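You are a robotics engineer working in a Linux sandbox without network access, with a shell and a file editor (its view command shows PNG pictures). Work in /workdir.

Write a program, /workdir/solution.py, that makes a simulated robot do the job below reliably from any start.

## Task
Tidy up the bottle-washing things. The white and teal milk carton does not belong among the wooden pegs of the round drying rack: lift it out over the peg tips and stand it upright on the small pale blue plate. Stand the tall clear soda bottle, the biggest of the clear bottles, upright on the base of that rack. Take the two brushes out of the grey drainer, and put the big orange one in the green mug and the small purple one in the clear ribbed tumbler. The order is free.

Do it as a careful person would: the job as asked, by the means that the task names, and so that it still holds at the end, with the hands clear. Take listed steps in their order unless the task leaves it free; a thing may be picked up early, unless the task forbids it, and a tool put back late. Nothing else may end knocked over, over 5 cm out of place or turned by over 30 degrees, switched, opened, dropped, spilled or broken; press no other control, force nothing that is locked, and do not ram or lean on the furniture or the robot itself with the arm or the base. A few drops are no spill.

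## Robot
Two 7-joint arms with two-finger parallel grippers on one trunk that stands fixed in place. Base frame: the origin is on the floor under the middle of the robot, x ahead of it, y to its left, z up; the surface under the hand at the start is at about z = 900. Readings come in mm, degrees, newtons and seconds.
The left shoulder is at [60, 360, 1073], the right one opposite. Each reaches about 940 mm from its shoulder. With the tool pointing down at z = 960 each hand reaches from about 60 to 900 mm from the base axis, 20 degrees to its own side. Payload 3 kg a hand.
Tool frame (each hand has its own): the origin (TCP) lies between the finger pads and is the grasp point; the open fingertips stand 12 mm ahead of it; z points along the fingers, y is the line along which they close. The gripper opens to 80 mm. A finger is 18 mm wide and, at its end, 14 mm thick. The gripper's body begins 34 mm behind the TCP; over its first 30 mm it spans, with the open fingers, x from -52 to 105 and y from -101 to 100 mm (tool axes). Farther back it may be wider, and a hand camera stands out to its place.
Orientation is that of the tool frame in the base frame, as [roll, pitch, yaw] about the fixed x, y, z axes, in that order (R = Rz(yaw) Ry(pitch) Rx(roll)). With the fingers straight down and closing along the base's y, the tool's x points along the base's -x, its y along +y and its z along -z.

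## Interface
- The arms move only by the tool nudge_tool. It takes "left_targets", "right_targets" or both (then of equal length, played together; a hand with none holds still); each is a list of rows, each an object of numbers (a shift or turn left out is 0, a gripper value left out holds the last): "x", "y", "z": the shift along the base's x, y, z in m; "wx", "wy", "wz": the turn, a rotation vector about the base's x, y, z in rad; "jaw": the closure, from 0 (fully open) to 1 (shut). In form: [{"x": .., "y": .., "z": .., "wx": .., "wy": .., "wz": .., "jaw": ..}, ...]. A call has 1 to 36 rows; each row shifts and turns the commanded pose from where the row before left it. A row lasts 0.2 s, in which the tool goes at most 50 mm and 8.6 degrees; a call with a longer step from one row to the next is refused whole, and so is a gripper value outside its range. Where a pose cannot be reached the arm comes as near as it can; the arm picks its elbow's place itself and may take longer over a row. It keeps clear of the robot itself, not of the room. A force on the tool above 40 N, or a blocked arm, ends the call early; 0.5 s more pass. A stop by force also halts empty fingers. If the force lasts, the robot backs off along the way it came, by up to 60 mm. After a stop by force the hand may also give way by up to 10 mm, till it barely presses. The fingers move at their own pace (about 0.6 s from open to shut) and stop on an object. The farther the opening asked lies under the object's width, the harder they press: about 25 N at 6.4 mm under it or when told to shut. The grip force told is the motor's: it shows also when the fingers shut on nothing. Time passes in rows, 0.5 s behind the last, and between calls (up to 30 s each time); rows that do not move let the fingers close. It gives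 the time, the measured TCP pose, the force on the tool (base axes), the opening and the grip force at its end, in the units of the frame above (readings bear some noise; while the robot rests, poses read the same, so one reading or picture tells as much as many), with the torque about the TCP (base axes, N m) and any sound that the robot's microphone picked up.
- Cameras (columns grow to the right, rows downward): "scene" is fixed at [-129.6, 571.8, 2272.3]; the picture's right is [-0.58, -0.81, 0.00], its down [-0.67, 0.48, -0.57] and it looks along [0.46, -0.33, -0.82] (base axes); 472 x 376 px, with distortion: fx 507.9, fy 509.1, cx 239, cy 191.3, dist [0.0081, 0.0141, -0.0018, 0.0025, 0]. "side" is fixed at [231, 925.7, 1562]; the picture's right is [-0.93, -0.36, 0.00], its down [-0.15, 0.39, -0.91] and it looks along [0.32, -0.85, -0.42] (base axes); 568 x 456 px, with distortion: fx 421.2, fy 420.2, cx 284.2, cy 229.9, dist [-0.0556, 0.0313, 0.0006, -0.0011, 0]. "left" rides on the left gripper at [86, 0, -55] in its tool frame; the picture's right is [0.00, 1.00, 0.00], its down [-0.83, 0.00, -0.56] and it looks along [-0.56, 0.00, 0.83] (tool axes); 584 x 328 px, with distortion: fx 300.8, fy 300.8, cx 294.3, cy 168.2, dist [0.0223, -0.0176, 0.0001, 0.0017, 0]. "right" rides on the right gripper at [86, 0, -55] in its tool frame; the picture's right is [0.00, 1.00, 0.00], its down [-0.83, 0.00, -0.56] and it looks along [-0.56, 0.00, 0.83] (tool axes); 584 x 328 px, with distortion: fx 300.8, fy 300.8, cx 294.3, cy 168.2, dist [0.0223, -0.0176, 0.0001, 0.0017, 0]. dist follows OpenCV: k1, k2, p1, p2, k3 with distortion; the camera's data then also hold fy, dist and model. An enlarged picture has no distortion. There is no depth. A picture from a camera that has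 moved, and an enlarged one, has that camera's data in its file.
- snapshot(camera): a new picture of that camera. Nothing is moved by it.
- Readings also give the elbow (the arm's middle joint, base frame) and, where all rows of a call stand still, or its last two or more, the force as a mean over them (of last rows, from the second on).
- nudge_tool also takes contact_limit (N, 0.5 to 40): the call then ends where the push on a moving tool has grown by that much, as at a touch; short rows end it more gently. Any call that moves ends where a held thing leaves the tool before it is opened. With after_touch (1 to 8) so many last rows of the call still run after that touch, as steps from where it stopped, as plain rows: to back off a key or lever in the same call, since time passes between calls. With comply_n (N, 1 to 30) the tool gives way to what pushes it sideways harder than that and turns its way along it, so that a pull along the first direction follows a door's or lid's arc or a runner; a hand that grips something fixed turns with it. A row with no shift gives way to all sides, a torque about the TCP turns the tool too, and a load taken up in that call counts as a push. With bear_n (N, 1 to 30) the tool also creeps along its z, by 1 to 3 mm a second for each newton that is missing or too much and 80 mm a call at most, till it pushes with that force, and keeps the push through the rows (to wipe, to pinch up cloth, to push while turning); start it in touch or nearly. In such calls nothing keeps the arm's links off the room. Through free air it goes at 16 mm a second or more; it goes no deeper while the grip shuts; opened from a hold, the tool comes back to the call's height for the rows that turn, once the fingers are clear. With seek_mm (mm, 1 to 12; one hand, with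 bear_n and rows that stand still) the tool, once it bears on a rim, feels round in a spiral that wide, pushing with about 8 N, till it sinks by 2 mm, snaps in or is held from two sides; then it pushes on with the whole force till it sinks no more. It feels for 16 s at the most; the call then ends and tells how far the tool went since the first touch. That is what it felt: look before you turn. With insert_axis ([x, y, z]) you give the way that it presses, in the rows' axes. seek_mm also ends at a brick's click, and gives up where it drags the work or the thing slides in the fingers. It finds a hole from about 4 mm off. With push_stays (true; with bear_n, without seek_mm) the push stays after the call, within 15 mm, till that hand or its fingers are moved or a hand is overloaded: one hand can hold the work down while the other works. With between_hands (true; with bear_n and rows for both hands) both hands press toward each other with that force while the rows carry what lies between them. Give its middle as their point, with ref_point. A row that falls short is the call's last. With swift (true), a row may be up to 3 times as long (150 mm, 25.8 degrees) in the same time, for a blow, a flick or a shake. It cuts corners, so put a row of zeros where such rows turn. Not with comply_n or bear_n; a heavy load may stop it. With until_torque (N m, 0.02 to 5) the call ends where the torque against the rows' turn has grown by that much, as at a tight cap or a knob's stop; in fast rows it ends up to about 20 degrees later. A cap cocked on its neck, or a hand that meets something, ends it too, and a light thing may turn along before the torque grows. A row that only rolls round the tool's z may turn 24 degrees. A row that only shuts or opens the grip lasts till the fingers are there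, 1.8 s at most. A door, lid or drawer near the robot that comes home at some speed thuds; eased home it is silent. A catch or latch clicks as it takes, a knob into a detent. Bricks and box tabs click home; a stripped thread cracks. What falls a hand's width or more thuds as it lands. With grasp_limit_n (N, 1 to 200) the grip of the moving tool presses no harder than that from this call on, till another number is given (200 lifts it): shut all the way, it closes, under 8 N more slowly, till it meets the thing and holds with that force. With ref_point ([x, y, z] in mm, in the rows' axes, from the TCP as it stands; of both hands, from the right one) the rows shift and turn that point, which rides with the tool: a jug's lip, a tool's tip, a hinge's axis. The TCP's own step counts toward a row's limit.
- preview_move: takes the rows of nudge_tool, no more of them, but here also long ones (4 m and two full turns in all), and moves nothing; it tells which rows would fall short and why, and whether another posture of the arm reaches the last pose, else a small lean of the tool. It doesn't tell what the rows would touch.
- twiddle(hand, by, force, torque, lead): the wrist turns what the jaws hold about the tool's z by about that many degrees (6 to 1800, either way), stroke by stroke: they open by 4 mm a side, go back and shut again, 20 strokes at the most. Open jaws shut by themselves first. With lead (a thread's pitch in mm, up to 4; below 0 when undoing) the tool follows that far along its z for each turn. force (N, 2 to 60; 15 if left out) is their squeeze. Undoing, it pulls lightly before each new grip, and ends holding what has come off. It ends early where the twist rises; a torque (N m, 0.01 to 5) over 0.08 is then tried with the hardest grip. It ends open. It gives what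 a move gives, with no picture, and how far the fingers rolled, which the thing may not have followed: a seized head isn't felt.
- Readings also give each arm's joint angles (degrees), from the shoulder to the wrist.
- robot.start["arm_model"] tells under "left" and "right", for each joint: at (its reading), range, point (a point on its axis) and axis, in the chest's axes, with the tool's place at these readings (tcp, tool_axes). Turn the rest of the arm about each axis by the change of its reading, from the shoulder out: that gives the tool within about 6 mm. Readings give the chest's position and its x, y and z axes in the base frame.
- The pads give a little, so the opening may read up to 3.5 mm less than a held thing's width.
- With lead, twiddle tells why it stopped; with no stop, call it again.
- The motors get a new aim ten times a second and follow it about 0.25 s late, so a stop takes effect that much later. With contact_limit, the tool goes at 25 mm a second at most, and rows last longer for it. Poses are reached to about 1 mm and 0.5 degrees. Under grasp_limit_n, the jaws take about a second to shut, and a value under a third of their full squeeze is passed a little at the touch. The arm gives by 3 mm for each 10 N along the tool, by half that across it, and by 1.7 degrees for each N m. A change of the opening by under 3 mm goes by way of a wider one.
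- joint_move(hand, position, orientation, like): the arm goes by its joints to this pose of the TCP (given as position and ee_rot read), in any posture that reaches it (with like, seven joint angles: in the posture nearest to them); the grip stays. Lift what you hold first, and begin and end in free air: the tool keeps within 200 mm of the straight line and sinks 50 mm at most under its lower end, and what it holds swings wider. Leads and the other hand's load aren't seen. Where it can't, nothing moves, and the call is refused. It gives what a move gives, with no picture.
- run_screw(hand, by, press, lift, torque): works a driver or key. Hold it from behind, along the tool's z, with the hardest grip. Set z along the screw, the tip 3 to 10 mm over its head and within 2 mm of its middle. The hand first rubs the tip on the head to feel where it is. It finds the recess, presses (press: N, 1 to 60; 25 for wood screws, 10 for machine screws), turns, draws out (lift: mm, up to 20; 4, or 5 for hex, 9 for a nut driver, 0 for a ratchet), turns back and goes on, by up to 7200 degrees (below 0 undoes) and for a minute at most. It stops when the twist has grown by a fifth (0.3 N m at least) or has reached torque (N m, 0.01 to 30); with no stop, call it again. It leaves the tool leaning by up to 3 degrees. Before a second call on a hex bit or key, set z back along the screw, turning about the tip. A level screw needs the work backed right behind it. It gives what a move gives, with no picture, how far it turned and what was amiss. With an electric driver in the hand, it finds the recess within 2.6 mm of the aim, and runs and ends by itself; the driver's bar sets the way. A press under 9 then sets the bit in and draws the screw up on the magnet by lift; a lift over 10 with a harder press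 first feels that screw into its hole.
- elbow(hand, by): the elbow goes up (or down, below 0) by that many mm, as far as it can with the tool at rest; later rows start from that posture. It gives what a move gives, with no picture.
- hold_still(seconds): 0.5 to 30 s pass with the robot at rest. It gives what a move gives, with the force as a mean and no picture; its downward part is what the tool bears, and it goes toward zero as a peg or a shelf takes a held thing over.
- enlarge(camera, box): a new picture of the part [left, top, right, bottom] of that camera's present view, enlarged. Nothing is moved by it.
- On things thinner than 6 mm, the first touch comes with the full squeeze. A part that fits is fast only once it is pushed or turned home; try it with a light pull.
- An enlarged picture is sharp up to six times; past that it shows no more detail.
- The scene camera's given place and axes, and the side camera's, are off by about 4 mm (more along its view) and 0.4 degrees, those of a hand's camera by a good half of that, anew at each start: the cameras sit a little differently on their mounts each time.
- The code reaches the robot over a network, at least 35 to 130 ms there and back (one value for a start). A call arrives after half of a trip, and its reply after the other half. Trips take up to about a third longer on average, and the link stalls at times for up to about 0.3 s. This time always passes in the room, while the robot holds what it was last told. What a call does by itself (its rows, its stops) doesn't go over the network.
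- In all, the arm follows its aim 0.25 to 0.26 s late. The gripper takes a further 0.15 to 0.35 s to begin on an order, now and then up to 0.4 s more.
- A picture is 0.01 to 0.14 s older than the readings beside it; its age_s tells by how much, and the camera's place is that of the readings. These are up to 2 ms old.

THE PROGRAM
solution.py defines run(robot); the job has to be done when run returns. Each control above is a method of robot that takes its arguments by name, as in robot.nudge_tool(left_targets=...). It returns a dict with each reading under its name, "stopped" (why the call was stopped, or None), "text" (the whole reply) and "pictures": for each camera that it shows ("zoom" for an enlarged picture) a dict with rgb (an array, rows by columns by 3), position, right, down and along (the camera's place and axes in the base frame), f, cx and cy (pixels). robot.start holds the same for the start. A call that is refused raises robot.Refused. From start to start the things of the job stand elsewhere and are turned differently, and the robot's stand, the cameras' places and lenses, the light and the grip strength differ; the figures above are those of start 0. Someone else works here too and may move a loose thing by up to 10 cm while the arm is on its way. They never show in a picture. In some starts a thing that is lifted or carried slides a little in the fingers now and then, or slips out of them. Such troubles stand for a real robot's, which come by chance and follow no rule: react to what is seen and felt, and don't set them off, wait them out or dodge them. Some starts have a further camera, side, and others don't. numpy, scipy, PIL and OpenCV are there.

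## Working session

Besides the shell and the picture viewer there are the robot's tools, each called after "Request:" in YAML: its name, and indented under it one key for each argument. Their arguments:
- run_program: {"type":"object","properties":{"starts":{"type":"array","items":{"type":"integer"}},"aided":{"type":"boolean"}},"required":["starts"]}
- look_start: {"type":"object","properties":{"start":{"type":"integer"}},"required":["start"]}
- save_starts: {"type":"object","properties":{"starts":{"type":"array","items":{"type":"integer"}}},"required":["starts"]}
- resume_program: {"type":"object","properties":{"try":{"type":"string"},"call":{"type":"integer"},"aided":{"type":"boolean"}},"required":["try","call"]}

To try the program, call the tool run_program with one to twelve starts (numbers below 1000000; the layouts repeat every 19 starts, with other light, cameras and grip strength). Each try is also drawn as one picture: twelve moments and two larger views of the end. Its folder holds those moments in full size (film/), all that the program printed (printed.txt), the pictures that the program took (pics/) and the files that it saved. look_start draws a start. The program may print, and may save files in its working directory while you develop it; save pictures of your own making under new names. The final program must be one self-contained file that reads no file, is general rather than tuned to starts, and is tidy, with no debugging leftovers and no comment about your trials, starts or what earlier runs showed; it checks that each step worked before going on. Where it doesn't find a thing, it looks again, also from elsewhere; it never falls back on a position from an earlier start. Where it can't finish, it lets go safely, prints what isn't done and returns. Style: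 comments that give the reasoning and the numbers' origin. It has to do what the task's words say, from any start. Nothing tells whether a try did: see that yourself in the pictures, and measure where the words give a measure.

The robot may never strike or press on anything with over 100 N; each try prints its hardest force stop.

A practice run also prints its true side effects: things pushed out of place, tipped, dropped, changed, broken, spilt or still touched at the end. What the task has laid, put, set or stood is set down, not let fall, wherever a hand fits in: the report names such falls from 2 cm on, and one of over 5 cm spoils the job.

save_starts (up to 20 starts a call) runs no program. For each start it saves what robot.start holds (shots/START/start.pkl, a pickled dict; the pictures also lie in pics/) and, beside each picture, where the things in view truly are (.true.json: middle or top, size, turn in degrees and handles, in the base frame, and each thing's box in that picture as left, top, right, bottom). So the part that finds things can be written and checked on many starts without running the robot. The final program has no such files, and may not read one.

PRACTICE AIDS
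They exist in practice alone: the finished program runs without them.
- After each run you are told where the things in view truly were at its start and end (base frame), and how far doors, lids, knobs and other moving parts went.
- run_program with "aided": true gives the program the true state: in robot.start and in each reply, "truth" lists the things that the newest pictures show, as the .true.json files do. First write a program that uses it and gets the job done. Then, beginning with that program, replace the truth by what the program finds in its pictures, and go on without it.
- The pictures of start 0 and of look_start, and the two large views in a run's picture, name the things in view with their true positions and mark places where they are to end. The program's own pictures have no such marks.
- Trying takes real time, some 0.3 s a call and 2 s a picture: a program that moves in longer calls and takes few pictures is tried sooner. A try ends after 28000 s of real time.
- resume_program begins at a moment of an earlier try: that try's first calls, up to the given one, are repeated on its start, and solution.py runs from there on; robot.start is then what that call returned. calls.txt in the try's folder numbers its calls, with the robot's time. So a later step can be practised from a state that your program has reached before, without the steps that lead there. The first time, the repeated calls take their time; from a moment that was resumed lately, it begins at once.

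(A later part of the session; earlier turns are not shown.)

Request:
run_program:
  starts: [501,502,503,504,505,506,507,508,509,510,511,512]

```text
start 501: the program ran to its end; ended at 529 s after 352 calls; force stops 0; side effects: none; picture: runs/032_start501/film.png
truly, at the start (base frame, mm): milk carton middle [550.0, -150.0, 1017.0], turned -37.0 degrees; dessert plate middle [479.0, 140.0, 909.0], turned -98.0 degrees; soda bottle middle [341.0, -397.0, 1012.0], turned 21.0 degrees; bottle drying rack middle [550.0, -150.0, 1000.0], turned -90.0 degrees; bottle brush middle [834.0, 375.0, 1020.0], turned -90.0 degrees; green plastic mug middle [842.0, -37.0, 959.0], turned 90.0 degrees; teat brush middle [814.0, 390.0, 990.0], turned -90.0 degrees; ribbed tumbler middle [890.0, 27.0, 968.0], turned -90.0 degrees; blue baby bottle teat middle [630.0, -395.0, 1061.0], turned -90.0 degrees
truly, at the end (base frame, mm): milk carton middle [479.0, 142.0, 1000.0], turned 50.0 degrees; dessert plate middle [480.0, 141.0, 909.0], turned -93.0 degrees; soda bottle middle [549.0, -159.0, 1034.0], turned 121.0 degrees; bottle drying rack middle [550.0, -152.0, 1000.0], turned -90.0 degrees; bottle brush middle [814.0, -71.0, 1014.0], turned -104.0 degrees; green plastic mug middle [842.0, -37.0, 959.0], turned 90.0 degrees; teat brush middle [882.0, 37.0, 987.0], turned -92.0 degrees; ribbed tumbler middle [890.0, 27.0, 968.0], turned -90.0 degrees; pink baby bottle teat middle [625.0, -485.0, 1061.0], turned -90.0 degrees; blue baby bottle teat middle [630.0, -395.0, 1061.0], turned -90.0 degrees
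truly, parts that move: dish soap bottle pump slides from 0 (shut) to 14 (open) mm: -0 at the start, -0 to -0 on the way, -0 at the end; bottle warmer dial turns from 0 (shut) to 110 (open) degrees: 0 at the start, 0 to 0 on the way, 0 at the end; steam steriliser lid turns from 0 (shut) to 88 (open) degrees: -0 at the start, -0 to -0 on the way, -0 at the end; kitchen tap spout turns from 0 (shut) to 75 (open) degrees: 0 at the start, 0 to 0 on the way, 0 at the end; kitchen tap lever turns from 0 (shut) to 28 (open) degrees: -0 at the start, -0 to -0 on the way, -0 at the end
All four things are in their places.

start 502: the program ran to its end; ended at 519 s after 346 calls; force stops 0; side effects: none; picture: runs/032_start502/film.png
truly, at the start (base frame, mm): milk carton middle [550.0, -150.0, 1017.0], turned -37.0 degrees; dessert plate middle [402.0, 71.0, 909.0], turned -77.0 degrees; soda bottle middle [343.0, -473.0, 1012.0], turned 52.0 degrees; bottle drying rack middle [550.0, -150.0, 1000.0], turned -90.0 degrees; bottle brush middle [834.0, 375.0, 1020.0], turned -90.0 degrees; green plastic mug middle [842.0, -38.0, 959.0], turned 90.0 degrees; teat brush middle [814.0, 390.0, 990.0], turned -90.0 degrees; ribbed tumbler middle [890.0, 27.0, 968.0], turned -90.0 degrees
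truly, at the end (base frame, mm): milk carton middle [404.0, 73.0, 1000.0], turned 49.0 degrees; dessert plate middle [405.0, 72.0, 909.0], turned -73.0 degrees; soda bottle middle [548.0, -152.0, 1034.0], turned 93.0 degrees; bottle drying rack middle [549.0, -153.0, 1000.0], turned -91.0 degrees; bottle brush middle [813.0, -70.0, 1014.0], turned -106.0 degrees; green plastic mug middle [842.0, -38.0, 959.0], turned 90.0 degrees; teat brush middle [881.0, 34.0, 987.0], turned -77.0 degrees; ribbed tumbler middle [890.0, 27.0, 968.0], turned -90.0 degrees; pink baby bottle teat middle [625.0, -485.0, 1061.0], turned -90.0 degrees; blue baby bottle teat middle [630.0, -395.0, 1061.0], turned -90.0 degrees
truly, parts that move: dish soap bottle pump slides from 0 (shut) to 14 (open) mm: -0 at the start, -0 to -0 on the way, -0 at the end; bottle warmer dial turns from 0 (shut) to 110 (open) degrees: 0 at the start, 0 to 0 on the way, 0 at the end; steam steriliser lid turns from 0 (shut) to 88 (open) degrees: -0 at the start, -0 to -0 on the way, -0 at the end; kitchen tap spout turns from 0 (shut) to 75 (open) degrees: 0 at the start, 0 to 0 on the way, 0 at the end; kitchen tap lever turns from 0 (shut) to 28 (open) degrees: -0 at the start, -0 to -0 on the way, -0 at the end; steam steriliser start button slides from 0 (shut) to 3 (open) mm: -0 at the start, -0 to -0 on the way, -0 at the end
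All four things are in their places.

start 503: the program ran to its end; ended at 558 s after 352 calls; force stops 0; side effects: none; picture: runs/032_start503/film.png
truly, at the start (base frame, mm): milk carton middle [600.0, -150.0, 1017.0], turned -37.0 degrees; dessert plate middle [515.0, 205.0, 909.0], turned 61.0 degrees; soda bottle middle [495.0, -454.0, 1012.0], turned 137.0 degrees; bottle drying rack middle [600.0, -150.0, 1000.0], turned -90.0 degrees; bottle brush middle [884.0, 375.0, 1020.0], turned -90.0 degrees; green plastic mug middle [892.0, -38.0, 959.0], turned 90.0 degrees; teat brush middle [864.0, 390.0, 990.0], turned -90.0 degrees; ribbed tumbler middle [778.0, -43.0, 968.0], turned 168.0 degrees
truly, at the end (base frame, mm): milk carton middle [516.0, 206.0, 1000.0], turned 50.0 degrees; dessert plate middle [516.0, 206.0, 909.0], turned 64.0 degrees; soda bottle middle [599.0, -151.0, 1034.0], turned 177.0 degrees; bottle drying rack middle [600.0, -151.0, 1000.0], turned -90.0 degrees; bottle brush middle [860.0, -53.0, 1014.0], turned -83.0 degrees; green plastic mug middle [892.0, -38.0, 959.0], turned 90.0 degrees; teat brush middle [771.0, -33.0, 987.0], turned -92.0 degrees; ribbed tumbler middle [778.0, -43.0, 968.0], turned 168.0 degrees
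truly, parts that move: bottle warmer dial turns from 0 (shut) to 110 (open) degrees: 0 at the start, 0 to 0 on the way, 0 at the end; dish soap bottle pump slides from 0 (shut) to 14 (open) mm: -0 at the start, -0 to -0 on the way, -0 at the end; kitchen tap spout turns from 0 (shut) to 75 (open) degrees: 0 at the start, 0 to 0 on the way, 0 at the end; kitchen tap lever turns from 0 (shut) to 28 (open) degrees: -0 at the start, -0 to -0 on the way, -0 at the end; steam steriliser lid turns from 0 (shut) to 88 (open) degrees: -0 at the start, -0 to -0 on the way, -0 at the end
All four things are in their places.

start 504: the program ran to its end; ended at 539 s after 349 calls; force stops 0; side effects: none; picture: runs/032_start504/film.png
truly, at the start (base frame, mm): milk carton middle [600.0, -100.0, 1017.0], turned -37.0 degrees; dessert plate middle [530.0, 123.0, 909.0], turned -161.0 degrees; soda bottle middle [330.0, -441.0, 1012.0], turned 31.0 degrees; bottle drying rack middle [600.0, -100.0, 1000.0], turned -90.0 degrees; bottle brush middle [884.0, 425.0, 1020.0], turned -90.0 degrees; green plastic mug middle [892.0, 12.0, 959.0], turned 90.0 degrees; teat brush middle [864.0, 440.0, 990.0], turned -90.0 degrees; ribbed tumbler middle [751.0, 26.0, 968.0], turned -164.0 degrees; blue baby bottle teat middle [680.0, -345.0, 1061.0], turned -90.0 degrees
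truly, at the end (base frame, mm): milk carton middle [529.0, 121.0, 1000.0], turned -30.0 degrees; dessert plate middle [529.0, 121.0, 909.0], turned -153.0 degrees; soda bottle middle [599.0, -99.0, 1034.0], turned 70.0 degrees; bottle drying rack middle [600.0, -99.0, 1000.0], turned -90.0 degrees; bottle brush middle [864.0, -22.0, 1014.0], turned -138.0 degrees; green plastic mug middle [892.0, 12.0, 959.0], turned 90.0 degrees; teat brush middle [751.0, 38.0, 987.0], turned -59.0 degrees; ribbed tumbler middle [751.0, 26.0, 968.0], turned -164.0 degrees
truly, parts that move: steam steriliser lid turns from 0 (shut) to 88 (open) degrees: -0 at the start, -0 to -0 on the way, -0 at the end; bottle warmer dial turns from 0 (shut) to 110 (open) degrees: 0 at the start, 0 to 0 on the way, 0 at the end; dish soap bottle pump slides from 0 (shut) to 14 (open) mm: -0 at the start, -0 to -0 on the way, -0 at the end; kitchen tap spout turns from 0 (shut) to 75 (open) degrees: 0 at the start, 0 to 0 on the way, 0 at the end; kitchen tap lever turns from 0 (shut) to 28 (open) degrees: -0 at the start, -0 to -0 on the way, -0 at the end
All four things are in their places.

start 505: the program ran to its end; ended at 556 s after 351 calls; force stops 0; side effects: none; picture: runs/032_start505/film.png
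truly, at the start (base frame, mm): milk carton middle [500.0, -200.0, 1017.0], turned -37.0 degrees; dessert plate middle [402.0, 158.0, 909.0], turned -76.0 degrees; soda bottle middle [263.0, -452.0, 1012.0], turned -47.0 degrees; bottle drying rack middle [500.0, -200.0, 1000.0], turned -90.0 degrees; bottle brush middle [784.0, 325.0, 1020.0], turned -90.0 degrees; green plastic mug middle [792.0, -88.0, 959.0], turned 90.0 degrees; teat brush middle [764.0, 340.0, 990.0], turned -90.0 degrees; ribbed tumbler middle [840.0, -23.0, 968.0], turned -90.0 degrees; dish soap bottle pump middle [817.0, 178.0, 1164.0], slid to -0.0 (shut 0.0, open 14.0); blue baby bottle teat middle [580.0, -445.0, 1061.0], turned -90.0 degrees
truly, at the end (base frame, mm): milk carton middle [401.0, 159.0, 1000.0], turned 61.0 degrees; dessert plate middle [402.0, 159.0, 909.0], turned -77.0 degrees; soda bottle middle [499.0, -200.0, 1034.0], turned 3.0 degrees; bottle drying rack middle [500.0, -200.0, 1000.0], turned -90.0 degrees; bottle brush middle [765.0, -123.0, 1014.0], turned -105.0 degrees; green plastic mug middle [792.0, -88.0, 959.0], turned 90.0 degrees; teat brush middle [834.0, -13.0, 987.0], turned -80.0 degrees; ribbed tumbler middle [840.0, -23.0, 968.0], turned -90.0 degrees; blue baby bottle teat middle [580.0, -445.0, 1061.0], turned -90.0 degrees; pink baby bottle teat middle [575.0, -535.0, 1061.0], turned -90.0 degrees
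truly, parts that move: dish soap bottle pump slides from 0 (shut) to 14 (open) mm: -0 at the start, -0 to -0 on the way, -0 at the end; kitchen tap spout turns from 0 (shut) to 75 (open) degrees: 0 at the start, 0 to 0 on the way, 0 at the end; bottle warmer dial turns from 0 (shut) to 110 (open) degrees: 0 at the start, 0 to 0 on the way, 0 at the end; steam steriliser lid turns from 0 (shut) to 88 (open) degrees: -0 at the start, -0 to -0 on the way, -0 at the end; kitchen tap lever turns from 0 (shut) to 28 (open) degrees: -0 at the start, -0 to -0 on the way, -0 at the end; formula water dispenser amount dial turns from 0 (shut) to 110 (open) degrees: 0 at the start, 0 to 0 on the way, 0 at the end
All four things are in their places.

start 506: the program ran to its end; ended at 529 s after 353 calls; force stops 0; side effects: none; picture: runs/032_start506/film.png
truly, at the start (base frame, mm): milk carton middle [500.0, -150.0, 1017.0], turned -37.0 degrees; dessert plate middle [426.0, 114.0, 909.0], turned -102.0 degrees; soda bottle middle [300.0, -297.0, 1012.0], turned -85.0 degrees; bottle drying rack middle [500.0, -150.0, 1000.0], turned -90.0 degrees; bottle brush middle [784.0, 375.0, 1020.0], turned -90.0 degrees; green plastic mug middle [792.0, -37.0, 959.0], turned 90.0 degrees; teat brush middle [764.0, 390.0, 990.0], turned -90.0 degrees; ribbed tumbler middle [670.0, 6.0, 968.0], turned -166.0 degrees
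truly, at the end (base frame, mm): milk carton middle [424.0, 112.0, 1000.0], turned -31.0 degrees; dessert plate middle [424.0, 112.0, 909.0], turned -91.0 degrees; soda bottle middle [497.0, -150.0, 1034.0], turned -51.0 degrees; bottle drying rack middle [499.0, -150.0, 1000.0], turned -90.0 degrees; bottle brush middle [778.0, -85.0, 1014.0], turned -113.0 degrees; green plastic mug middle [792.0, -37.0, 959.0], turned 90.0 degrees; teat brush middle [664.0, -5.0, 987.0], turned -90.0 degrees; ribbed tumbler middle [670.0, 6.0, 968.0], turned -166.0 degrees; pink baby bottle teat middle [575.0, -485.0, 1061.0], turned -90.0 degrees; blue baby bottle teat middle [580.0, -395.0, 1061.0], turned -90.0 degrees
truly, parts that move: dish soap bottle pump slides from 0 (shut) to 14 (open) mm: -0 at the start, -0 to -0 on the way, -0 at the end; bottle warmer dial turns from 0 (shut) to 110 (open) degrees: 0 at the start, 0 to 0 on the way, 0 at the end; steam steriliser lid turns from 0 (shut) to 88 (open) degrees: -0 at the start, -0 to -0 on the way, -0 at the end; kitchen tap spout turns from 0 (shut) to 75 (open) degrees: 0 at the start, 0 to 0 on the way, 0 at the end; kitchen tap lever turns from 0 (shut) to 28 (open) degrees: -0 at the start, -0 to -0 on the way, -0 at the end
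All four things are in their places.

start 507: the program ran to its end; ended at 531 s after 346 calls; force stops 0; side effects: none; picture: runs/032_start507/film.png
truly, at the start (base frame, mm): milk carton middle [600.0, -200.0, 1017.0], turned -37.0 degrees; dessert plate middle [463.0, 43.0, 909.0], turned 63.0 degrees; soda bottle middle [469.0, -373.0, 1012.0], turned -133.0 degrees; bottle drying rack middle [600.0, -200.0, 1000.0], turned -90.0 degrees; bottle brush middle [884.0, 325.0, 1020.0], turned -90.0 degrees; green plastic mug middle [892.0, -87.0, 959.0], turned 90.0 degrees; teat brush middle [864.0, 340.0, 990.0], turned -90.0 degrees; ribbed tumbler middle [827.0, 28.0, 968.0], turned -89.0 degrees
truly, at the end (base frame, mm): milk carton middle [461.0, 43.0, 1000.0], turned 40.0 degrees; dessert plate middle [461.0, 43.0, 909.0], turned 71.0 degrees; soda bottle middle [603.0, -204.0, 1034.0], turned -116.0 degrees; bottle drying rack middle [600.0, -201.0, 1000.0], turned -90.0 degrees; bottle brush middle [860.0, -106.0, 1014.0], turned -81.0 degrees; green plastic mug middle [892.0, -87.0, 959.0], turned 90.0 degrees; teat brush middle [820.0, 38.0, 987.0], turned -110.0 degrees; ribbed tumbler middle [827.0, 28.0, 968.0], turned -89.0 degrees
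truly, parts that move: dish soap bottle pump slides from 0 (shut) to 14 (open) mm: -0 at the start, -0 to -0 on the way, -0 at the end; bottle warmer dial turns from 0 (shut) to 110 (open) degrees: 0 at the start, 0 to 0 on the way, 0 at the end; kitchen tap spout turns from 0 (shut) to 75 (open) degrees: 0 at the start, 0 to 0 on the way, 0 at the end; kitchen tap lever turns from 0 (shut) to 28 (open) degrees: -0 at the start, -0 to -0 on the way, -0 at the end
All four things are in their places.

start 508: the program ran to its end; ended at 544 s after 341 calls; force stops 0; side effects: none; picture: runs/032_start508/film.png
truly, at the start (base frame, mm): milk carton middle [550.0, -150.0, 1017.0], turned -37.0 degrees; dessert plate middle [450.0, 139.0, 909.0], turned -13.0 degrees; soda bottle middle [429.0, -404.0, 1012.0], turned -23.0 degrees; bottle drying rack middle [550.0, -150.0, 1000.0], turned -90.0 degrees; bottle brush middle [834.0, 375.0, 1020.0], turned -90.0 degrees; green plastic mug middle [842.0, -38.0, 959.0], turned 90.0 degrees; teat brush middle [814.0, 390.0, 990.0], turned -90.0 degrees; ribbed tumbler middle [890.0, 27.0, 968.0], turned -90.0 degrees
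truly, at the end (base frame, mm): milk carton middle [449.0, 143.0, 1000.0], turned 50.0 degrees; dessert plate middle [449.0, 142.0, 909.0], turned -6.0 degrees; soda bottle middle [549.0, -150.0, 1034.0], turned -3.0 degrees; bottle drying rack middle [550.0, -151.0, 1000.0], turned -90.0 degrees; bottle brush middle [814.0, -73.0, 1014.0], turned -105.0 degrees; green plastic mug middle [842.0, -38.0, 959.0], turned 90.0 degrees; teat brush middle [880.0, 37.0, 987.0], turned -76.0 degrees; ribbed tumbler middle [890.0, 27.0, 968.0], turned -90.0 degrees; pink baby bottle teat middle [625.0, -485.0, 1061.0], turned -90.0 degrees; blue baby bottle teat middle [630.0, -395.0, 1061.0], turned -90.0 degrees
truly, parts that move: dish soap bottle pump slides from 0 (shut) to 14 (open) mm: -0 at the start, -0 to -0 on the way, -0 at the end; bottle warmer dial turns from 0 (shut) to 110 (open) degrees: 0 at the start, 0 to 0 on the way, 0 at the end; steam steriliser lid turns from 0 (shut) to 88 (open) degrees: -0 at the start, -0 to -0 on the way, -0 at the end; kitchen tap spout turns from 0 (shut) to 75 (open) degrees: 0 at the start, 0 to 0 on the way, 0 at the end; kitchen tap lever turns from 0 (shut) to 28 (open) degrees: -0 at the start, -0 to -0 on the way, -0 at the end
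All four things are in their places.

start 509: the program ran to its end; ended at 596 s after 379 calls; force stops 0; side effects: none; picture: runs/032_start509/film.png
truly, at the start (base frame, mm): milk carton middle [550.0, -150.0, 1017.0], turned -37.0 degrees; dessert plate middle [455.0, 118.0, 909.0], turned 180.0 degrees; soda bottle middle [425.0, -527.0, 1012.0], turned -12.0 degrees; bottle drying rack middle [550.0, -150.0, 1000.0], turned -90.0 degrees; bottle brush middle [834.0, 375.0, 1020.0], turned -90.0 degrees; green plastic mug middle [842.0, -38.0, 959.0], turned 90.0 degrees; teat brush middle [814.0, 390.0, 990.0], turned -90.0 degrees; ribbed tumbler middle [727.0, -18.0, 968.0], turned 21.0 degrees
truly, at the end (base frame, mm): milk carton middle [454.0, 116.0, 1000.0], turned -30.0 degrees; dessert plate middle [454.0, 116.0, 909.0], turned -173.0 degrees; soda bottle middle [547.0, -149.0, 1034.0], turned 49.0 degrees; bottle drying rack middle [548.0, -149.0, 1000.0], turned -90.0 degrees; bottle brush middle [813.0, -69.0, 1014.0], turned -139.0 degrees; green plastic mug middle [842.0, -38.0, 959.0], turned 90.0 degrees; teat brush middle [717.0, -22.0, 986.0], turned -135.0 degrees; ribbed tumbler middle [727.0, -18.0, 968.0], turned 21.0 degrees; pink baby bottle teat middle [625.0, -485.0, 1061.0], turned -90.0 degrees; blue baby bottle teat middle [630.0, -395.0, 1061.0], turned -90.0 degrees
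truly, parts that move: dish soap bottle pump slides from 0 (shut) to 14 (open) mm: -0 at the start, -0 to -0 on the way, -0 at the end; bottle warmer dial turns from 0 (shut) to 110 (open) degrees: 0 at the start, 0 to 0 on the way, 0 at the end; steam steriliser lid turns from 0 (shut) to 88 (open) degrees: -0 at the start, -0 to -0 on the way, -0 at the end; kitchen tap spout turns from 0 (shut) to 75 (open) degrees: 0 at the start, 0 to 0 on the way, 0 at the end; kitchen tap lever turns from 0 (shut) to 28 (open) degrees: -0 at the start, -0 to -0 on the way, -0 at the end; steam steriliser start button slides from 0 (shut) to 3 (open) mm: -0 at the start, -0 to -0 on the way, -0 at the end
Trouble with the milk carton: the milk carton is not between the fingers.
All four things are in their places.

start 510: the program ran to its end; ended at 522 s after 346 calls; force stops 0; side effects: none; picture: runs/032_start510/film.png
truly, at the start (base frame, mm): milk carton middle [600.0, -100.0, 1017.0], turned -37.0 degrees; dessert plate middle [518.0, 272.0, 909.0], turned 11.0 degrees; soda bottle middle [386.0, -433.0, 1012.0], turned 149.0 degrees; bottle drying rack middle [600.0, -100.0, 1000.0], turned -90.0 degrees; bottle brush middle [884.0, 425.0, 1020.0], turned -90.0 degrees; green plastic mug middle [892.0, 12.0, 959.0], turned 90.0 degrees; teat brush middle [864.0, 440.0, 990.0], turned -90.0 degrees; ribbed tumbler middle [940.0, 77.0, 968.0], turned -90.0 degrees; blue baby bottle teat middle [680.0, -345.0, 1061.0], turned -90.0 degrees
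truly, at the end (base frame, mm): milk carton middle [518.0, 271.0, 1000.0], turned -11.0 degrees; dessert plate middle [518.0, 271.0, 909.0], turned 12.0 degrees; soda bottle middle [600.0, -103.0, 1034.0], turned -171.0 degrees; bottle drying rack middle [600.0, -101.0, 1000.0], turned -90.0 degrees; bottle brush middle [860.0, -13.0, 1014.0], turned -75.0 degrees; green plastic mug middle [892.0, 12.0, 959.0], turned 90.0 degrees; teat brush middle [933.0, 87.0, 987.0], turned -87.0 degrees; ribbed tumbler middle [940.0, 77.0, 968.0], turned -90.0 degrees
truly, parts that move: steam steriliser lid turns from 0 (shut) to 88 (open) degrees: -0 at the start, -0 to -0 on the way, -0 at the end; bottle warmer dial turns from 0 (shut) to 110 (open) degrees: 0 at the start, 0 to 0 on the way, 0 at the end; dish soap bottle pump slides from 0 (shut) to 14 (open) mm: -0 at the start, -0 to -0 on the way, -0 at the end; kitchen tap spout turns from 0 (shut) to 75 (open) degrees: 0 at the start, 0 to 0 on the way, 0 at the end; kitchen tap lever turns from 0 (shut) to 28 (open) degrees: -0 at the start, -0 to -0 on the way, -0 at the end; steam steriliser start button slides from 0 (shut) to 3 (open) mm: -0 at the start, -0 to -0 on the way, -0 at the end
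All four things are in their places.

start 511: the program ran to its end; ended at 525 s after 350 calls; force stops 0; side effects: none; picture: runs/032_start511/film.png
truly, at the start (base frame, mm): milk carton middle [500.0, -100.0, 1017.0], turned -37.0 degrees; dessert plate middle [411.0, 121.0, 909.0], turned -109.0 degrees; soda bottle middle [391.0, -300.0, 1012.0], turned 127.0 degrees; bottle drying rack middle [500.0, -100.0, 1000.0], turned -90.0 degrees; bottle brush middle [784.0, 425.0, 1020.0], turned -90.0 degrees; green plastic mug middle [792.0, 12.0, 959.0], turned 90.0 degrees; teat brush middle [764.0, 440.0, 990.0], turned -90.0 degrees; ribbed tumbler middle [684.0, 88.0, 968.0], turned -66.0 degrees; dish soap bottle pump middle [817.0, 278.0, 1164.0], slid to -0.0 (shut 0.0, open 14.0)
truly, at the end (base frame, mm): milk carton middle [412.0, 119.0, 1000.0], turned -30.0 degrees; dessert plate middle [412.0, 119.0, 909.0], turned -102.0 degrees; soda bottle middle [499.0, -100.0, 1034.0], turned 148.0 degrees; bottle drying rack middle [500.0, -100.0, 1000.0], turned -90.0 degrees; bottle brush middle [777.0, -35.0, 1014.0], turned -109.0 degrees; green plastic mug middle [792.0, 12.0, 959.0], turned 90.0 degrees; teat brush middle [687.0, 99.0, 986.0], turned -73.0 degrees; ribbed tumbler middle [684.0, 88.0, 968.0], turned -66.0 degrees; pink baby bottle teat middle [575.0, -435.0, 1061.0], turned -90.0 degrees; blue baby bottle teat middle [580.0, -345.0, 1061.0], turned -90.0 degrees; steam steriliser lid middle [684.0, -620.0, 1152.0], turned to -0.0 degrees (shut 0.0, open 88.0)
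truly, parts that move: dish soap bottle pump slides from 0 (shut) to 14 (open) mm: -0 at the start, -0 to -0 on the way, -0 at the end; steam steriliser lid turns from 0 (shut) to 88 (open) degrees: -0 at the start, -0 to -0 on the way, -0 at the end; bottle warmer dial turns from 0 (shut) to 110 (open) degrees: 0 at the start, 0 to 0 on the way, 0 at the end; kitchen tap spout turns from 0 (shut) to 75 (open) degrees: 0 at the start, 0 to 0 on the way, 0 at the end; kitchen tap lever turns from 0 (shut) to 28 (open) degrees: -0 at the start, -0 to -0 on the way, -0 at the end
All four things are in their places.

start 512: the program ran to its end; ended at 530 s after 349 calls; force stops 0; side effects: none; picture: runs/032_start512/film.png
truly, at the start (base frame, mm): milk carton middle [550.0, -150.0, 1017.0], turned -37.0 degrees; dessert plate middle [469.0, 122.0, 909.0], turned -171.0 degrees; soda bottle middle [444.0, -345.0, 1012.0], turned 21.0 degrees; bottle drying rack middle [550.0, -150.0, 1000.0], turned -90.0 degrees; bottle brush middle [834.0, 375.0, 1020.0], turned -90.0 degrees; green plastic mug middle [842.0, -37.0, 959.0], turned 90.0 degrees; teat brush middle [814.0, 390.0, 990.0], turned -90.0 degrees; ribbed tumbler middle [890.0, 27.0, 968.0], turned -90.0 degrees; blue baby bottle teat middle [630.0, -395.0, 1061.0], turned -90.0 degrees
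truly, at the end (base frame, mm): milk carton middle [467.0, 121.0, 1000.0], turned 49.0 degrees; dessert plate middle [467.0, 121.0, 909.0], turned -161.0 degrees; soda bottle middle [548.0, -152.0, 1034.0], turned 42.0 degrees; bottle drying rack middle [550.0, -150.0, 1000.0], turned -90.0 degrees; bottle brush middle [813.0, -69.0, 1014.0], turned -105.0 degrees; green plastic mug middle [842.0, -37.0, 959.0], turned 90.0 degrees; teat brush middle [882.0, 37.0, 987.0], turned -90.0 degrees; ribbed tumbler middle [890.0, 27.0, 968.0], turned -90.0 degrees; pink baby bottle teat middle [625.0, -485.0, 1061.0], turned -90.0 degrees; blue baby bottle teat middle [630.0, -395.0, 1061.0], turned -90.0 degrees
truly, parts that move: dish soap bottle pump slides from 0 (shut) to 14 (open) mm: -0 at the start, -0 to -0 on the way, -0 at the end; bottle warmer dial turns from 0 (shut) to 110 (open) degrees: 0 at the start, 0 to 0 on the way, 0 at the end; steam steriliser lid turns from 0 (shut) to 88 (open) degrees: -0 at the start, -0 to -0 on the way, -0 at the end; kitchen tap spout turns from 0 (shut) to 75 (open) degrees: 0 at the start, 0 to 0 on the way, 0 at the end; kitchen tap lever turns from 0 (shut) to 28 (open) degrees: -0 at the start, -0 to -0 on the way, -0 at the end
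All four things are in their places.
```

View /workdir/runs/032_start509/film.png

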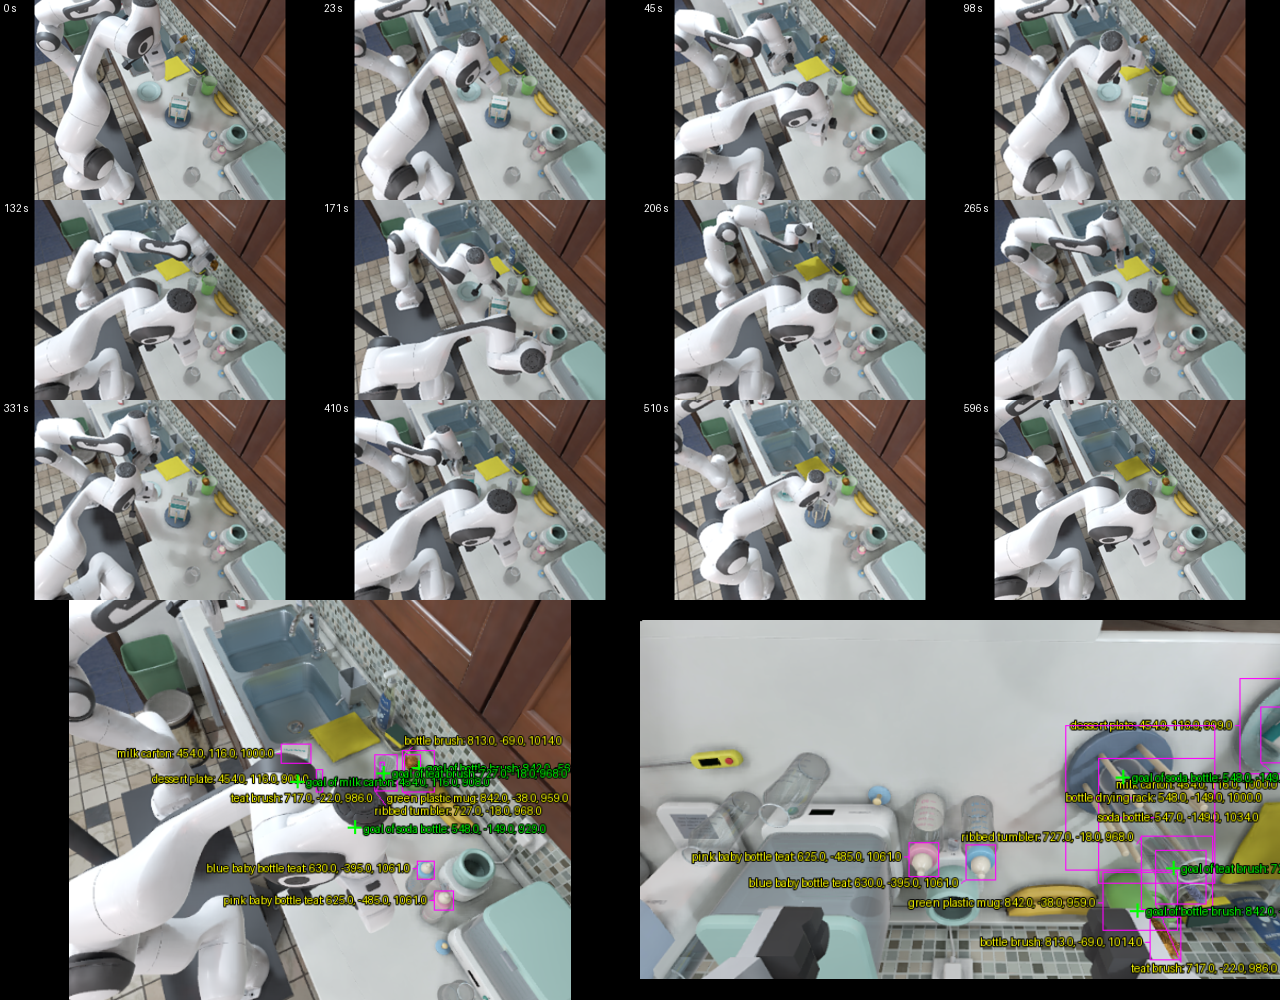

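```bash
cd /workdir && ls runs/032_start509/film && cat src/p1_see.py
```

```text
00_0s.png
01_23s.png
02_45s.png
03_98s.png
04_132s.png
05_171s.png
06_206s.png
07_265s.png
08_331s.png
09_410s.png
10_510s.png
11_596s.png

# ------------------------------------------------------------------------------------ seeing

# A colour is a sector of the plane (log red/green, log blue/green) after white balance, which
# shade and exposure hardly change: hue, half its range, least and most saturation. The values
# were read off pictures of the things. The ranges part the orange brush from the bananas (-76),
# and the purple one from the rack and the soap label (130).
COLOURS = {
    "green": (-120, 22, 0.25, 9),
    "orange": (-60, 11, 0.40, 9),
    "purple": (98, 20, 0.12, 9),
    "teal": (178, 20, 0.22, 9),
    "slate": (128, 22, 0.09, 9),
    "pale blue": (168, 30, 0.05, 0.25),
    "wood": (-58, 25, 0.07, 0.40),
}


class View:
    """A picture, freed of distortion, with maps of its edges and colours."""

    def __init__(self, picture, white=None, mount=np.eye(4)):
        self.rgb = np.ascontiguousarray(picture["rgb"])
        self.height, self.width = self.rgb.shape[:2]
        lens = np.array([[picture["f"], 0, picture["cx"]],
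                         [0, picture.get("fy", picture["f"]), picture["cy"]], [0, 0, 1]], float)
        if picture.get("dist") is not None:
            maps = cv2.initUndistortRectifyMap(lens, np.array(picture["dist"], float), None, lens,
                                               (self.width, self.height), cv2.CV_32FC1)
            self.rgb = cv2.remap(self.rgb, *maps, cv2.INTER_CUBIC, borderMode=cv2.BORDER_REPLICATE)
        self.lens, self.focal = lens, picture["f"]
        self.given = pose_of(picture["position"],
                             np.transpose([picture["right"], picture["down"], picture["along"]]))
        self.remount(mount)
        # The 8 grey levels keep the grain of dark parts from being blown up by the logarithm.
        self.log = np.log(cv2.GaussianBlur(self.rgb.astype(np.float32), (0, 0), 0.8) + 8)
        chroma = self.log[..., [0, 2]] - self.log[..., 1:2]
        self.white = self._white(chroma) if white is None else white
        self.chroma = chroma - self.white
        self._maps = {}

    def remount(self, mount):
        """The mount is the camera's true pose, counted from its given one."""
        camera = self.given @ mount
        self.eye, self.projection = place(camera), self.lens @ camera[:3, :3].T

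    def details(self):
        """The lines of sight (camera axes) to small distinct details, and their descriptors."""
        finder = cv2.SIFT_create(contrastThreshold=0.02, enable_precise_upscale=True)
        spots, descriptors = finder.detectAndCompute(cv2.cvtColor(self.rgb, cv2.COLOR_RGB2GRAY), None)
        return unit([np.linalg.solve(self.lens, [*spot.pt, 1]) for spot in spots]), descriptors

    def _white(self, chroma):
        """In a picture of the counter, white is the commonest tint of the brighter half."""
        light = self.log.mean(2)
        bright = chroma[(light >= np.median(light)) & (light <= np.percentile(light, 97))]
        white = np.median(bright, 0)
        for radius in (0.12, 0.08, 0.05, 0.05):
            near = bright[np.linalg.norm(bright - white, axis=1) < radius]
            white = near.mean(0) if len(near) else white
        return white

    def _edges(self):
        """Edge strength (0 to 1) times the cosine and sine of twice the edge's direction.

        Doubling the angle drops which side is the darker one: clear things are lighter than
        their background in one view and darker in the next. Strength is taken relative to the
        strongest edge nearby, so that a faint outline counts as much as a bold one.
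        """
        gx, gy = (cv2.Scharr(self.log, cv2.CV_32F, *order, scale=1 / 32)
                  for order in ((1, 0), (0, 1)))
        xx, yy, xy = (gx * gx).mean(2), (gy * gy).mean(2), (gx * gy).mean(2)
        strength = np.sqrt(xx + yy)
        grain = 0.008  # about twice the gradient that the grain makes on the bare counter
        scale = (strength + 1e-6) * np.hypot(cv2.dilate(strength, np.ones((5, 5))), grain)
        return np.dstack([(yy - xx) / scale, -2 * xy / scale])

    def _gleams(self):
        """The same for thin bright lines, which is how the rim of a clear thing shows."""
        light = self.log.mean(2)
        light = cv2.GaussianBlur(light, (0, 0), 0.6) + 2 * cv2.GaussianBlur(light, (0, 0), 1.8)
        xx, yy, xy = (cv2.Sobel(light, cv2.CV_32F, *order, scale=1 / 4)
                      for order in ((2, 0), (0, 2), (1, 1)))
        oneway = np.hypot(xx - yy, 2 * xy) + 1e-6
        strength = np.clip(-(xx + yy), 0, oneway)
        scale = strength / oneway / np.hypot(cv2.dilate(strength, np.ones((5, 5))), 0.02)
        return np.dstack([(xx - yy) * scale, 2 * xy * scale])

    def _colour(self, name):
        hue, spread, least, most = COLOURS[name]
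        off = np.abs((heading_of(self.chroma) - hue + 180) % 360 - 180)
        saturation = np.linalg.norm(self.chroma, axis=2)
        margin = np.minimum(1 - off / spread,
                            np.minimum(saturation / least - 1, 1 - saturation / most))
        return np.clip(0.5 + 2 * margin, 0, 1)

    def map(self, kind, blur=0.0):
        if (kind, blur) not in self._maps:
            if blur:
                # Blurring flattens a line; the gain brings a clean edge back to about 1.
                gain = 1 if kind in COLOURS else np.hypot(1, blur / (1.4 if kind == "edge" else 0.9))
                found = np.clip(cv2.GaussianBlur(self.map(kind), (0, 0), blur) * gain, -1, 1)
            elif kind in COLOURS:
                found = self._colour(kind)
            else:
                found = self._edges() if kind == "edge" else self._gleams()
            self._maps[kind, blur] = found.astype(np.float32)
        return self._maps[kind, blur]

    def drop_maps(self):
        self._maps.clear()

    def pixels(self, rays):
        """Columns, rows and visibility of points already multiplied by the projection."""
        depth = np.maximum(rays[..., 2], 1)
        u, v = (rays[..., 0] / depth).astype(np.float32), (rays[..., 1] / depth).astype(np.float32)
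        return u, v, (depth > 20) & (u > 1) & (v > 1) & (u < self.width - 2) & (v < self.height - 2)

    def sample(self, image, points):
        """The image's values at a table of points of the room, and which points are in view."""
        u, v, seen = self.pixels((points - self.eye) @ self.projection.T)
        return cv2.remap(image, u, v, cv2.INTER_LINEAR), seen

    def agreement(self, poses, marks, blur):
        """For each pose, the summed agreement with marks, their weight in view and in all."""
        kind, points, tangents, weights = marks
        onto = np.swapaxes(self.projection @ poses[:, :3, :3], 1, 2).astype(np.float32)
        origin = ((place(poses) - self.eye) @ self.projection.T).astype(np.float32)
        u, v, seen = self.pixels(points.astype(np.float32) @ onto + origin[:, None])
        values = cv2.remap(self.map(kind, blur), u, v, cv2.INTER_LINEAR)
        if kind not in COLOURS:
            tangents = tangents.astype(np.float32) @ onto
            du, dv = tangents[..., 0] - u * tangents[..., 2], tangents[..., 1] - v * tangents[..., 2]
            values = ((values[..., 0] * (du * du - dv * dv) + values[..., 1] * 2 * du * dv)
                      / (du * du + dv * dv + 1e-9))
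        weights = np.broadcast_to(weights, seen.shape)
        return (values * weights * seen).sum(1), (weights * seen).sum(1), weights.sum(1)


# A shape's own frame has its origin in the middle of its foot and z along its length. From the
# camera's place in that frame (eye, one row for each pose tried), a shape tells what a picture
# should show: groups of marks (kind, points, tangents, weights), each with its share of the score.

def around(eye, height, radius, angle):
    """Points about the z axis; the angle (radians) counts from the side that faces the eye."""
    angle = (np.arctan2(eye[:, 1:2], eye[:, 0:1]) + angle).astype(np.float32)
    return vectors(radius * np.cos(angle), radius * np.sin(angle), height)


def ring_edges(eye, height, radius, count, arc=360, kind="edge"):
    angle = np.radians(arc) * ((np.arange(count) + 0.5) / count - 0.5)
    return kind, around(eye, height, radius, angle), around(eye, 0, 1, angle + np.pi / 2), 1


def outline(eye, profile, count):
    """Points and tangents of the two sides of a turned profile, and whether they show."""
    heights, radii = np.array(profile, float).T
    height = np.tile(np.linspace(heights[0], heights[-1], 2 * count + 1)[1::2], 2)
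    radius = np.interp(height, heights, radii)
    slope = np.interp(height + 0.5, heights, radii) - np.interp(height - 0.5, heights, radii)
    # The outline lies where the surface's normal is square to the line of sight.
    cosine = (radius + slope * (eye[:, 2:] - height)) / (np.hypot(eye[:, :1], eye[:, 1:2]) + 1e-6)
    angle = np.arccos(np.clip(cosine, -1, 1)) * np.repeat([1, -1], count)
    return around(eye, height, radius, angle), around(eye, 1, slope, angle), np.abs(cosine) < 1


def patch(colour, eye, heights, radii, angles):
    height, radius, angle = combinations(heights, radii, np.radians(angles))
    return colour, around(eye, height, radius, angle), None, 1


def beyond_end(colour, eye, height, radius, outward):
    """Marks just past the outline of a cylinder's end (outward is +1 at its top, -1 at its foot)."""
    far_side = np.where((eye[:, 2:] - height) * outward > 0, np.pi, 0)
    return colour, around(eye, height, radius, far_side + np.linspace(-1.2, 1.2, 5)), None, 1


ALL_ROUND = np.arange(0, 360, 30)

# The sizes below were measured in enlarged pictures of each thing.


def plate_marks(eye):
    return [(0.6, ring_edges(eye, 16, 87.5, 40)), (-0.35, ring_edges(eye, 16, 83, 40)),
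            (0.5, patch("pale blue", eye, [16], [66, 82], ALL_ROUND)),
            (-0.4, patch("pale blue", eye, [16], [96], ALL_ROUND))]


def mug_marks(eye):
    return [(0.35, ring_edges(eye, 118, 45.5, 24)),
            (0.2, ("edge", *outline(eye, [(5, 41), (118, 46)], 6))),
            (0.45, patch("green", eye, [12, 45, 80, 108], [42], [-55, -20, 20, 55])),
            (-0.3, ("green", *outline(eye, [(0, 50), (118, 54)], 4)))]


def tumbler_marks(eye):
    height, angle = combinations([55, 70, 85, 100, 115], np.radians([-40, -20, 0, 20, 40]))
    return [(0.55, ring_edges(eye, 134, 32.3, 32, kind="gleam")),
            (0.15, ring_edges(eye, 1, 27.5, 16)),
            (0.15, ("edge", *outline(eye, [(0, 28.5), (135, 34)], 8))),
            (-0.2, ("edge", *outline(eye, [(30, 38), (135, 42)], 8))),
            (0.2, ("edge", around(eye, height, 32, angle), UP[None], 1))]  # the ribs


def bottle_marks(eye):
    return [(0.25, ring_edges(eye, 224, 18, 16, kind="gleam")),
            (0.25, ring_edges(eye, 2, 35.5, 20)),
            (0.5, ("edge", *outline(eye, [(0, 36), (139, 37.5), (203, 19.5), (225, 19.5)], 12)))]


# Six pegs, 12 mm thick, on a circle of 61 mm radius; their tips are 200 and 170 mm up in turn.
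PEGS = direction(np.arange(0, 360, 60)) * 61 + np.outer([200, 170] * 3, UP)
RACK_BASE = 22


def rack_base_marks(eye):
    return [(0.35, ring_edges(eye, RACK_BASE, 85, 30)),
            (0.15, ring_edges(eye, 1, 87, 10, arc=140)),
            (0.5, patch("slate", eye, [RACK_BASE], [77], ALL_ROUND)),
            (-0.4, patch("slate", eye, [RACK_BASE / 2], [108], ALL_ROUND))]


def rack_marks(eye):
    peg, share = combinations(range(len(PEGS)), [0.2, 0.45, 0.7, 0.87, 0.93, 0.98])
    tips = PEGS[peg.astype(int)]
    middle = tips * vectors(1, 1, share)
    side = 6 * unit(np.cross(eye[:, None] - middle, UP))
    sides = np.concatenate([middle + side, middle - side], 1)
    return ([(0.5 * weight, marks) for weight, marks in rack_base_marks(eye)]
            + [(0.25, ("edge", sides, UP[None], 1)), (0.25, ("wood", middle, None, 1))])


CARTON_HALF = np.array([46.0, 30.0, 95.0])


def carton_marks(eye):
    """The box's edges, and the teal band (143 to 187 mm up) on all sides but the one at +y."""
    points, tangents, shows = [], [], []
    middle = CARTON_HALF * UP
    for along, (a, b) in enumerate(((1, 2), (0, 2), (0, 1))):
        steps = np.linspace(-0.85, 0.85, 7 if along == 2 else 5)
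        for sign_a, sign_b, step in itertools.product((1, -1), (1, -1), steps):
            corner = np.zeros(3)
            corner[[a, b, along]] = sign_a, sign_b, step
            points.append(middle + corner * (CARTON_HALF - 1.2))  # the edges are rounded
            tangents.append(np.eye(3)[along])
            shows.append((((eye - middle) * corner)[:, [a, b]] > CARTON_HALF[[a, b]]).any(1))

    def band(heights, sides=(0, 180, 270), kind="teal"):
        side, step, height = combinations(sides, [-0.8, 0, 0.8], heights)
        normal, level = direction(side), direction(side + 90)
        spots = (normal + level * step[:, None]) * CARTON_HALF + np.outer(height, UP)
        return kind, spots, level, np.sum(unit(eye[:, None] - spots) * normal, -1) > 0.15

    across = around(eye, 0, 1, np.radians([90, -90] * 3))
    beside = np.sign(across) * CARTON_HALF + 5 * across + np.outer([152, 166, 180] * 2, UP)
    return [(0.45, ("edge", np.array(points), np.array(tangents), np.array(shows).T)),
            (0.2, band([143, 187], kind="edge")), (0.35, band([148, 182])), (-0.3, band([110, 137])),
            (-0.3, band([165], sides=[90])), (-0.3, ("teal", beside, None, 1))]


def big_head_marks(eye):
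    """The bristles (165 to 245 mm from the foot, 20 mm radius) and the collar below them."""
    return [(0.3, ("orange", *outline(eye, [(165, 15), (245, 15)], 6))),
            (-0.3, ("orange", *outline(eye, [(165, 22), (245, 22)], 6))),
            (0.1, beyond_end("orange", eye, 242, 16, 1)), (-0.1, beyond_end("orange", eye, 248, 21, 1)),
            (0.1, beyond_end("orange", eye, 169, 16, -1)),
            (0.15, patch("orange", eye, [149, 158], [7], [0, 90, 270])),
            (-0.15, beyond_end("orange", eye, 142, 11, -1)),
            (0.25, ("edge", *outline(eye, [(110, 7.4), (144, 7.4), (145, 9.4), (158, 9.4)], 10)))]


def big_brush_marks(eye):
    return ([(0.7 * weight, marks) for weight, marks in big_head_marks(eye)]
            + [(0.3, ("edge", *outline(eye, [(0, 7.4), (140, 7.4)], 12)))])


def small_head_marks(eye):
    """The last 36 mm of the purple brush, which is all that shows above a rim."""
    return [(0.7, patch("purple", eye, [137, 147, 157, 164, 168], [4.5], [0, 90, 180, 270])),
            (0.3, ("edge", *outline(eye, [(134, 6.5), (170, 6.5)], 8))),
            (-0.35, ("purple", *outline(eye, [(134, 9), (170, 9)], 5))),
            (-0.2, beyond_end("purple", eye, 172.5, 6.5, 1))]


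def small_brush_marks(eye):
    profile = np.array([(0, 4.3), (100, 4.3), (101, 2.9), (112, 2.9), (113, 6.5), (170, 6.5)])
    return [(0.4, ("purple", *outline(eye, profile - [0, 1.7], 28))),
            (0.45, ("edge", *outline(eye, profile, 42))),
            (-0.4, ("purple", *outline(eye, profile + [0, 2], 28))),
            (0.15, patch("purple", eye, [1.5, 4, 166, 168.5], [2], [0, 180])),
            (-0.1, beyond_end("purple", eye, -2.5, 4.3, -1)),
            (-0.1, beyond_end("purple", eye, 172.5, 6.5, 1))]


def score(marks, views, poses, blur):
    """How well the views show a shape at each of the poses: 0 by chance, near 1 at best."""
    if len(poses) > 4000:
        return np.concatenate([score(marks, views, part, blur)
                               for part in np.array_split(poses, len(poses) // 3000 + 1)])
    sums = 0
    for view in views:
        groups = marks(np.einsum("nji,nj->ni", poses[:, :3, :3], view.eye - place(poses)))
        # A near view is blurred more, so that it forgives the same error in mm as a far one.
        nearness = view.focal / np.linalg.norm(view.eye - place(poses[0]) - 150 * axis(poses[0]))
        sums = sums + np.array([view.agreement(poses, group, blur * np.clip(round(nearness), 1, 2))
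                                for _, group in groups])
    # A match that lies in one view alone, or at a picture's border, counts for less.
    least = min(0.6, 2 / len(views)) * sums[:, 2] + 1
    return np.array([share for share, _ in groups]) @ (sums[:, 0] / np.maximum(sums[:, 1], least))


def refine(merit, pose, freedom, pivot):
    """Climb to the best pose nearby, by the cross-entropy method; gives it with its score.

    Each row of freedom is one way in which the pose may be off, and by about how much: a shift
    and a rotation vector, in base axes. Turns are about the point pivot mm up the shape.
    """
    random = np.random.default_rng(0)
    freedom = np.array(freedom, float)
    mean, spread = np.zeros(len(freedom)), np.eye(len(freedom))
    for blur in (2.5,) * 5 + (1.2,) * 4:
        tries = random.multivariate_normal(mean, spread, 60 * len(freedom))
        tries[0] = mean
        change = tries @ freedom
        rotation = turn(change[:, 3:]) @ pose[:3, :3]
        poses = pose_of(place(pose) + change[:, :3] + pivot * (axis(pose) - rotation[:, :, 2]),
                        rotation)
        scores = merit(poses, blur)
        best = np.argsort(-scores)[:len(tries) // 8]
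        mean, spread = tries[best].mean(0), 0.85 * np.cov(tries[best].T) + 0.15 * spread
    return poses[best[0]], scores[best[0]]


def best_match(marks, views, poses, freedom, pivot=0.0, peaks=6, doubt=None):
    """Score many poses, refine the best few that are distinct, and give the winner.

    Doubt, if given, tells for each pose how much of its score to take off as it is unlikely.
    """
    def merit(tried, blur):
        return score(marks, views, tried, blur) - (doubt(tried) if doubt else 0)

    scores = merit(poses, 2.5)
    results = []
    for _ in range(peaks):
        pose = poses[scores.argmax()]
        results.append(refine(merit, pose, freedom, pivot))
        same_turn = np.abs(poses[:, :3, :3] - pose[:3, :3]).max((1, 2)) < 0.4
        scores[(np.linalg.norm(place(poses) - place(pose), axis=1) < 20) & same_turn] = -1
    return max(results, key=lambda result: result[1])


def colour_spots(colour, views, low, high, step):
    """The points of a box in the room that have the colour in two views or more, and for each
    the share of the views that see it in which it does."""
    xs, y, z = (np.arange(a, b + 1, step) for a, b in zip(low, high))
    spots, shares = [], []
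    for x in xs:
        points = vectors(x, y[:, None], z)
        values, seen = np.stack([view.sample(view.map(colour), points) for view in views], 1)
        votes = np.sum((values > 0.5) * seen, 0)
        spots.append(points[votes >= 2])
        shares.append(votes[votes >= 2] / seen.sum(0)[votes >= 2])
    return np.concatenate(spots), np.concatenate(shares)


def camera_mounts(views, cameras):
    """How the two hand cameras really sit; cameras tells for each view which one (0, 1) took it.

    As given, they are off by about 2.3 mm and 0.23 degrees, which can misplace a thing by 10 mm.
    The true mounts are those with which any two lines of sight to the same detail meet.
    """
    given = np.array([view.given for view in views])
    sights, descriptors = zip(*(view.details() for view in views))
    pairs, lines = [], []
    for i, j in itertools.combinations(range(len(views)), 2):
        for best, second in cv2.BFMatcher().knnMatch(descriptors[i], descriptors[j], k=2):
            if best.distance < 0.75 * second.distance:  # the usual test for an unambiguous match
                pairs.append((i, j))
                lines.append((sights[i][best.queryIdx], sights[j][best.trainIdx]))
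    pairs, lines = np.array(pairs), np.array(lines)

    def mounts(errors):
        shift, swing = errors.reshape(2, 2, 3)
        return pose_of(2.3 * shift, turn(0.23 * swing))

    def misses(errors):
        """By how many pixels the lines of each pair pass each other."""
        poses = (given @ mounts(errors)[cameras])[pairs]
        rays = np.einsum("nkij,nkj->nki", poses[..., :3, :3], lines)
        normals = np.cross(unit(np.diff(place(poses), axis=1)), rays)
        return (views[0].focal * np.sum(normals[:, 0] * rays[:, 1], -1)
                / np.linalg.norm(normals, axis=(1, 2)))

    # A detail that keeps its place in the picture is on the camera's own fingers.
    errors, of_room = np.zeros(12), angle_between(lines[:, 0], lines[:, 1]) > 1
    # False matches are weighed down more and more sharply. The errors themselves are counted
    # too, so that whatever the pictures leave open stays as given.
    for tolerance in (3, 1.5, 0.7, 0.4, 0.4):
        weights = of_room / (2 * tolerance) / (1 + (misses(errors) / tolerance) ** 2 / 2)
        errors = least_squares(lambda tried: np.r_[weights * misses(tried), tried], errors).x
    return mounts(errors)


def wall_distance(views):
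    """The x of the tiled wall: the plane on which the views agree best about the tiles."""
    y, z = np.arange(-400.0, 500, 4), COUNTER + np.arange(40.0, 300, 4)
    best = (-1.0, 0.0)
    for x in np.arange(700.0, 1250, 4):
        samples = [view.sample(view.log[..., 1], vectors(x, y[:, None], z)) for view in views]
        details = [(image - cv2.blur(image, (9, 9))) * cv2.erode(np.uint8(seen), np.ones((9, 9)))
                   for image, seen in samples]
        together = sum(np.sum(a * b) for a, b in itertools.combinations(details, 2))
        apart = sum(np.sum((a * a + b * b) * (a * b != 0)) / 2
                    for a, b in itertools.combinations(details, 2))
        best = max(best, (together / (apart + 10), x))
    return best[1]


def sink_edge(views, wall):
    """The y at which the light counter gives way to the dark steel of the sink."""
    x, y = wall - np.arange(380.0, 540, 8), np.arange(-200.0, 900, 4)
    step, falls = np.repeat([1, -1], [20, 50]) / np.repeat([20, 50], [20, 50]), 0
    for view in views:
        light, seen = view.sample(view.log[..., 1], vectors(x, y[:, None], COUNTER))
        in_view = np.correlate(seen.all(1), np.ones(len(step))) == len(step)
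        falls = np.maximum(falls, np.correlate(np.percentile(light, 75, axis=1), step) * in_view)
    return y[falls.argmax() + 20]
```

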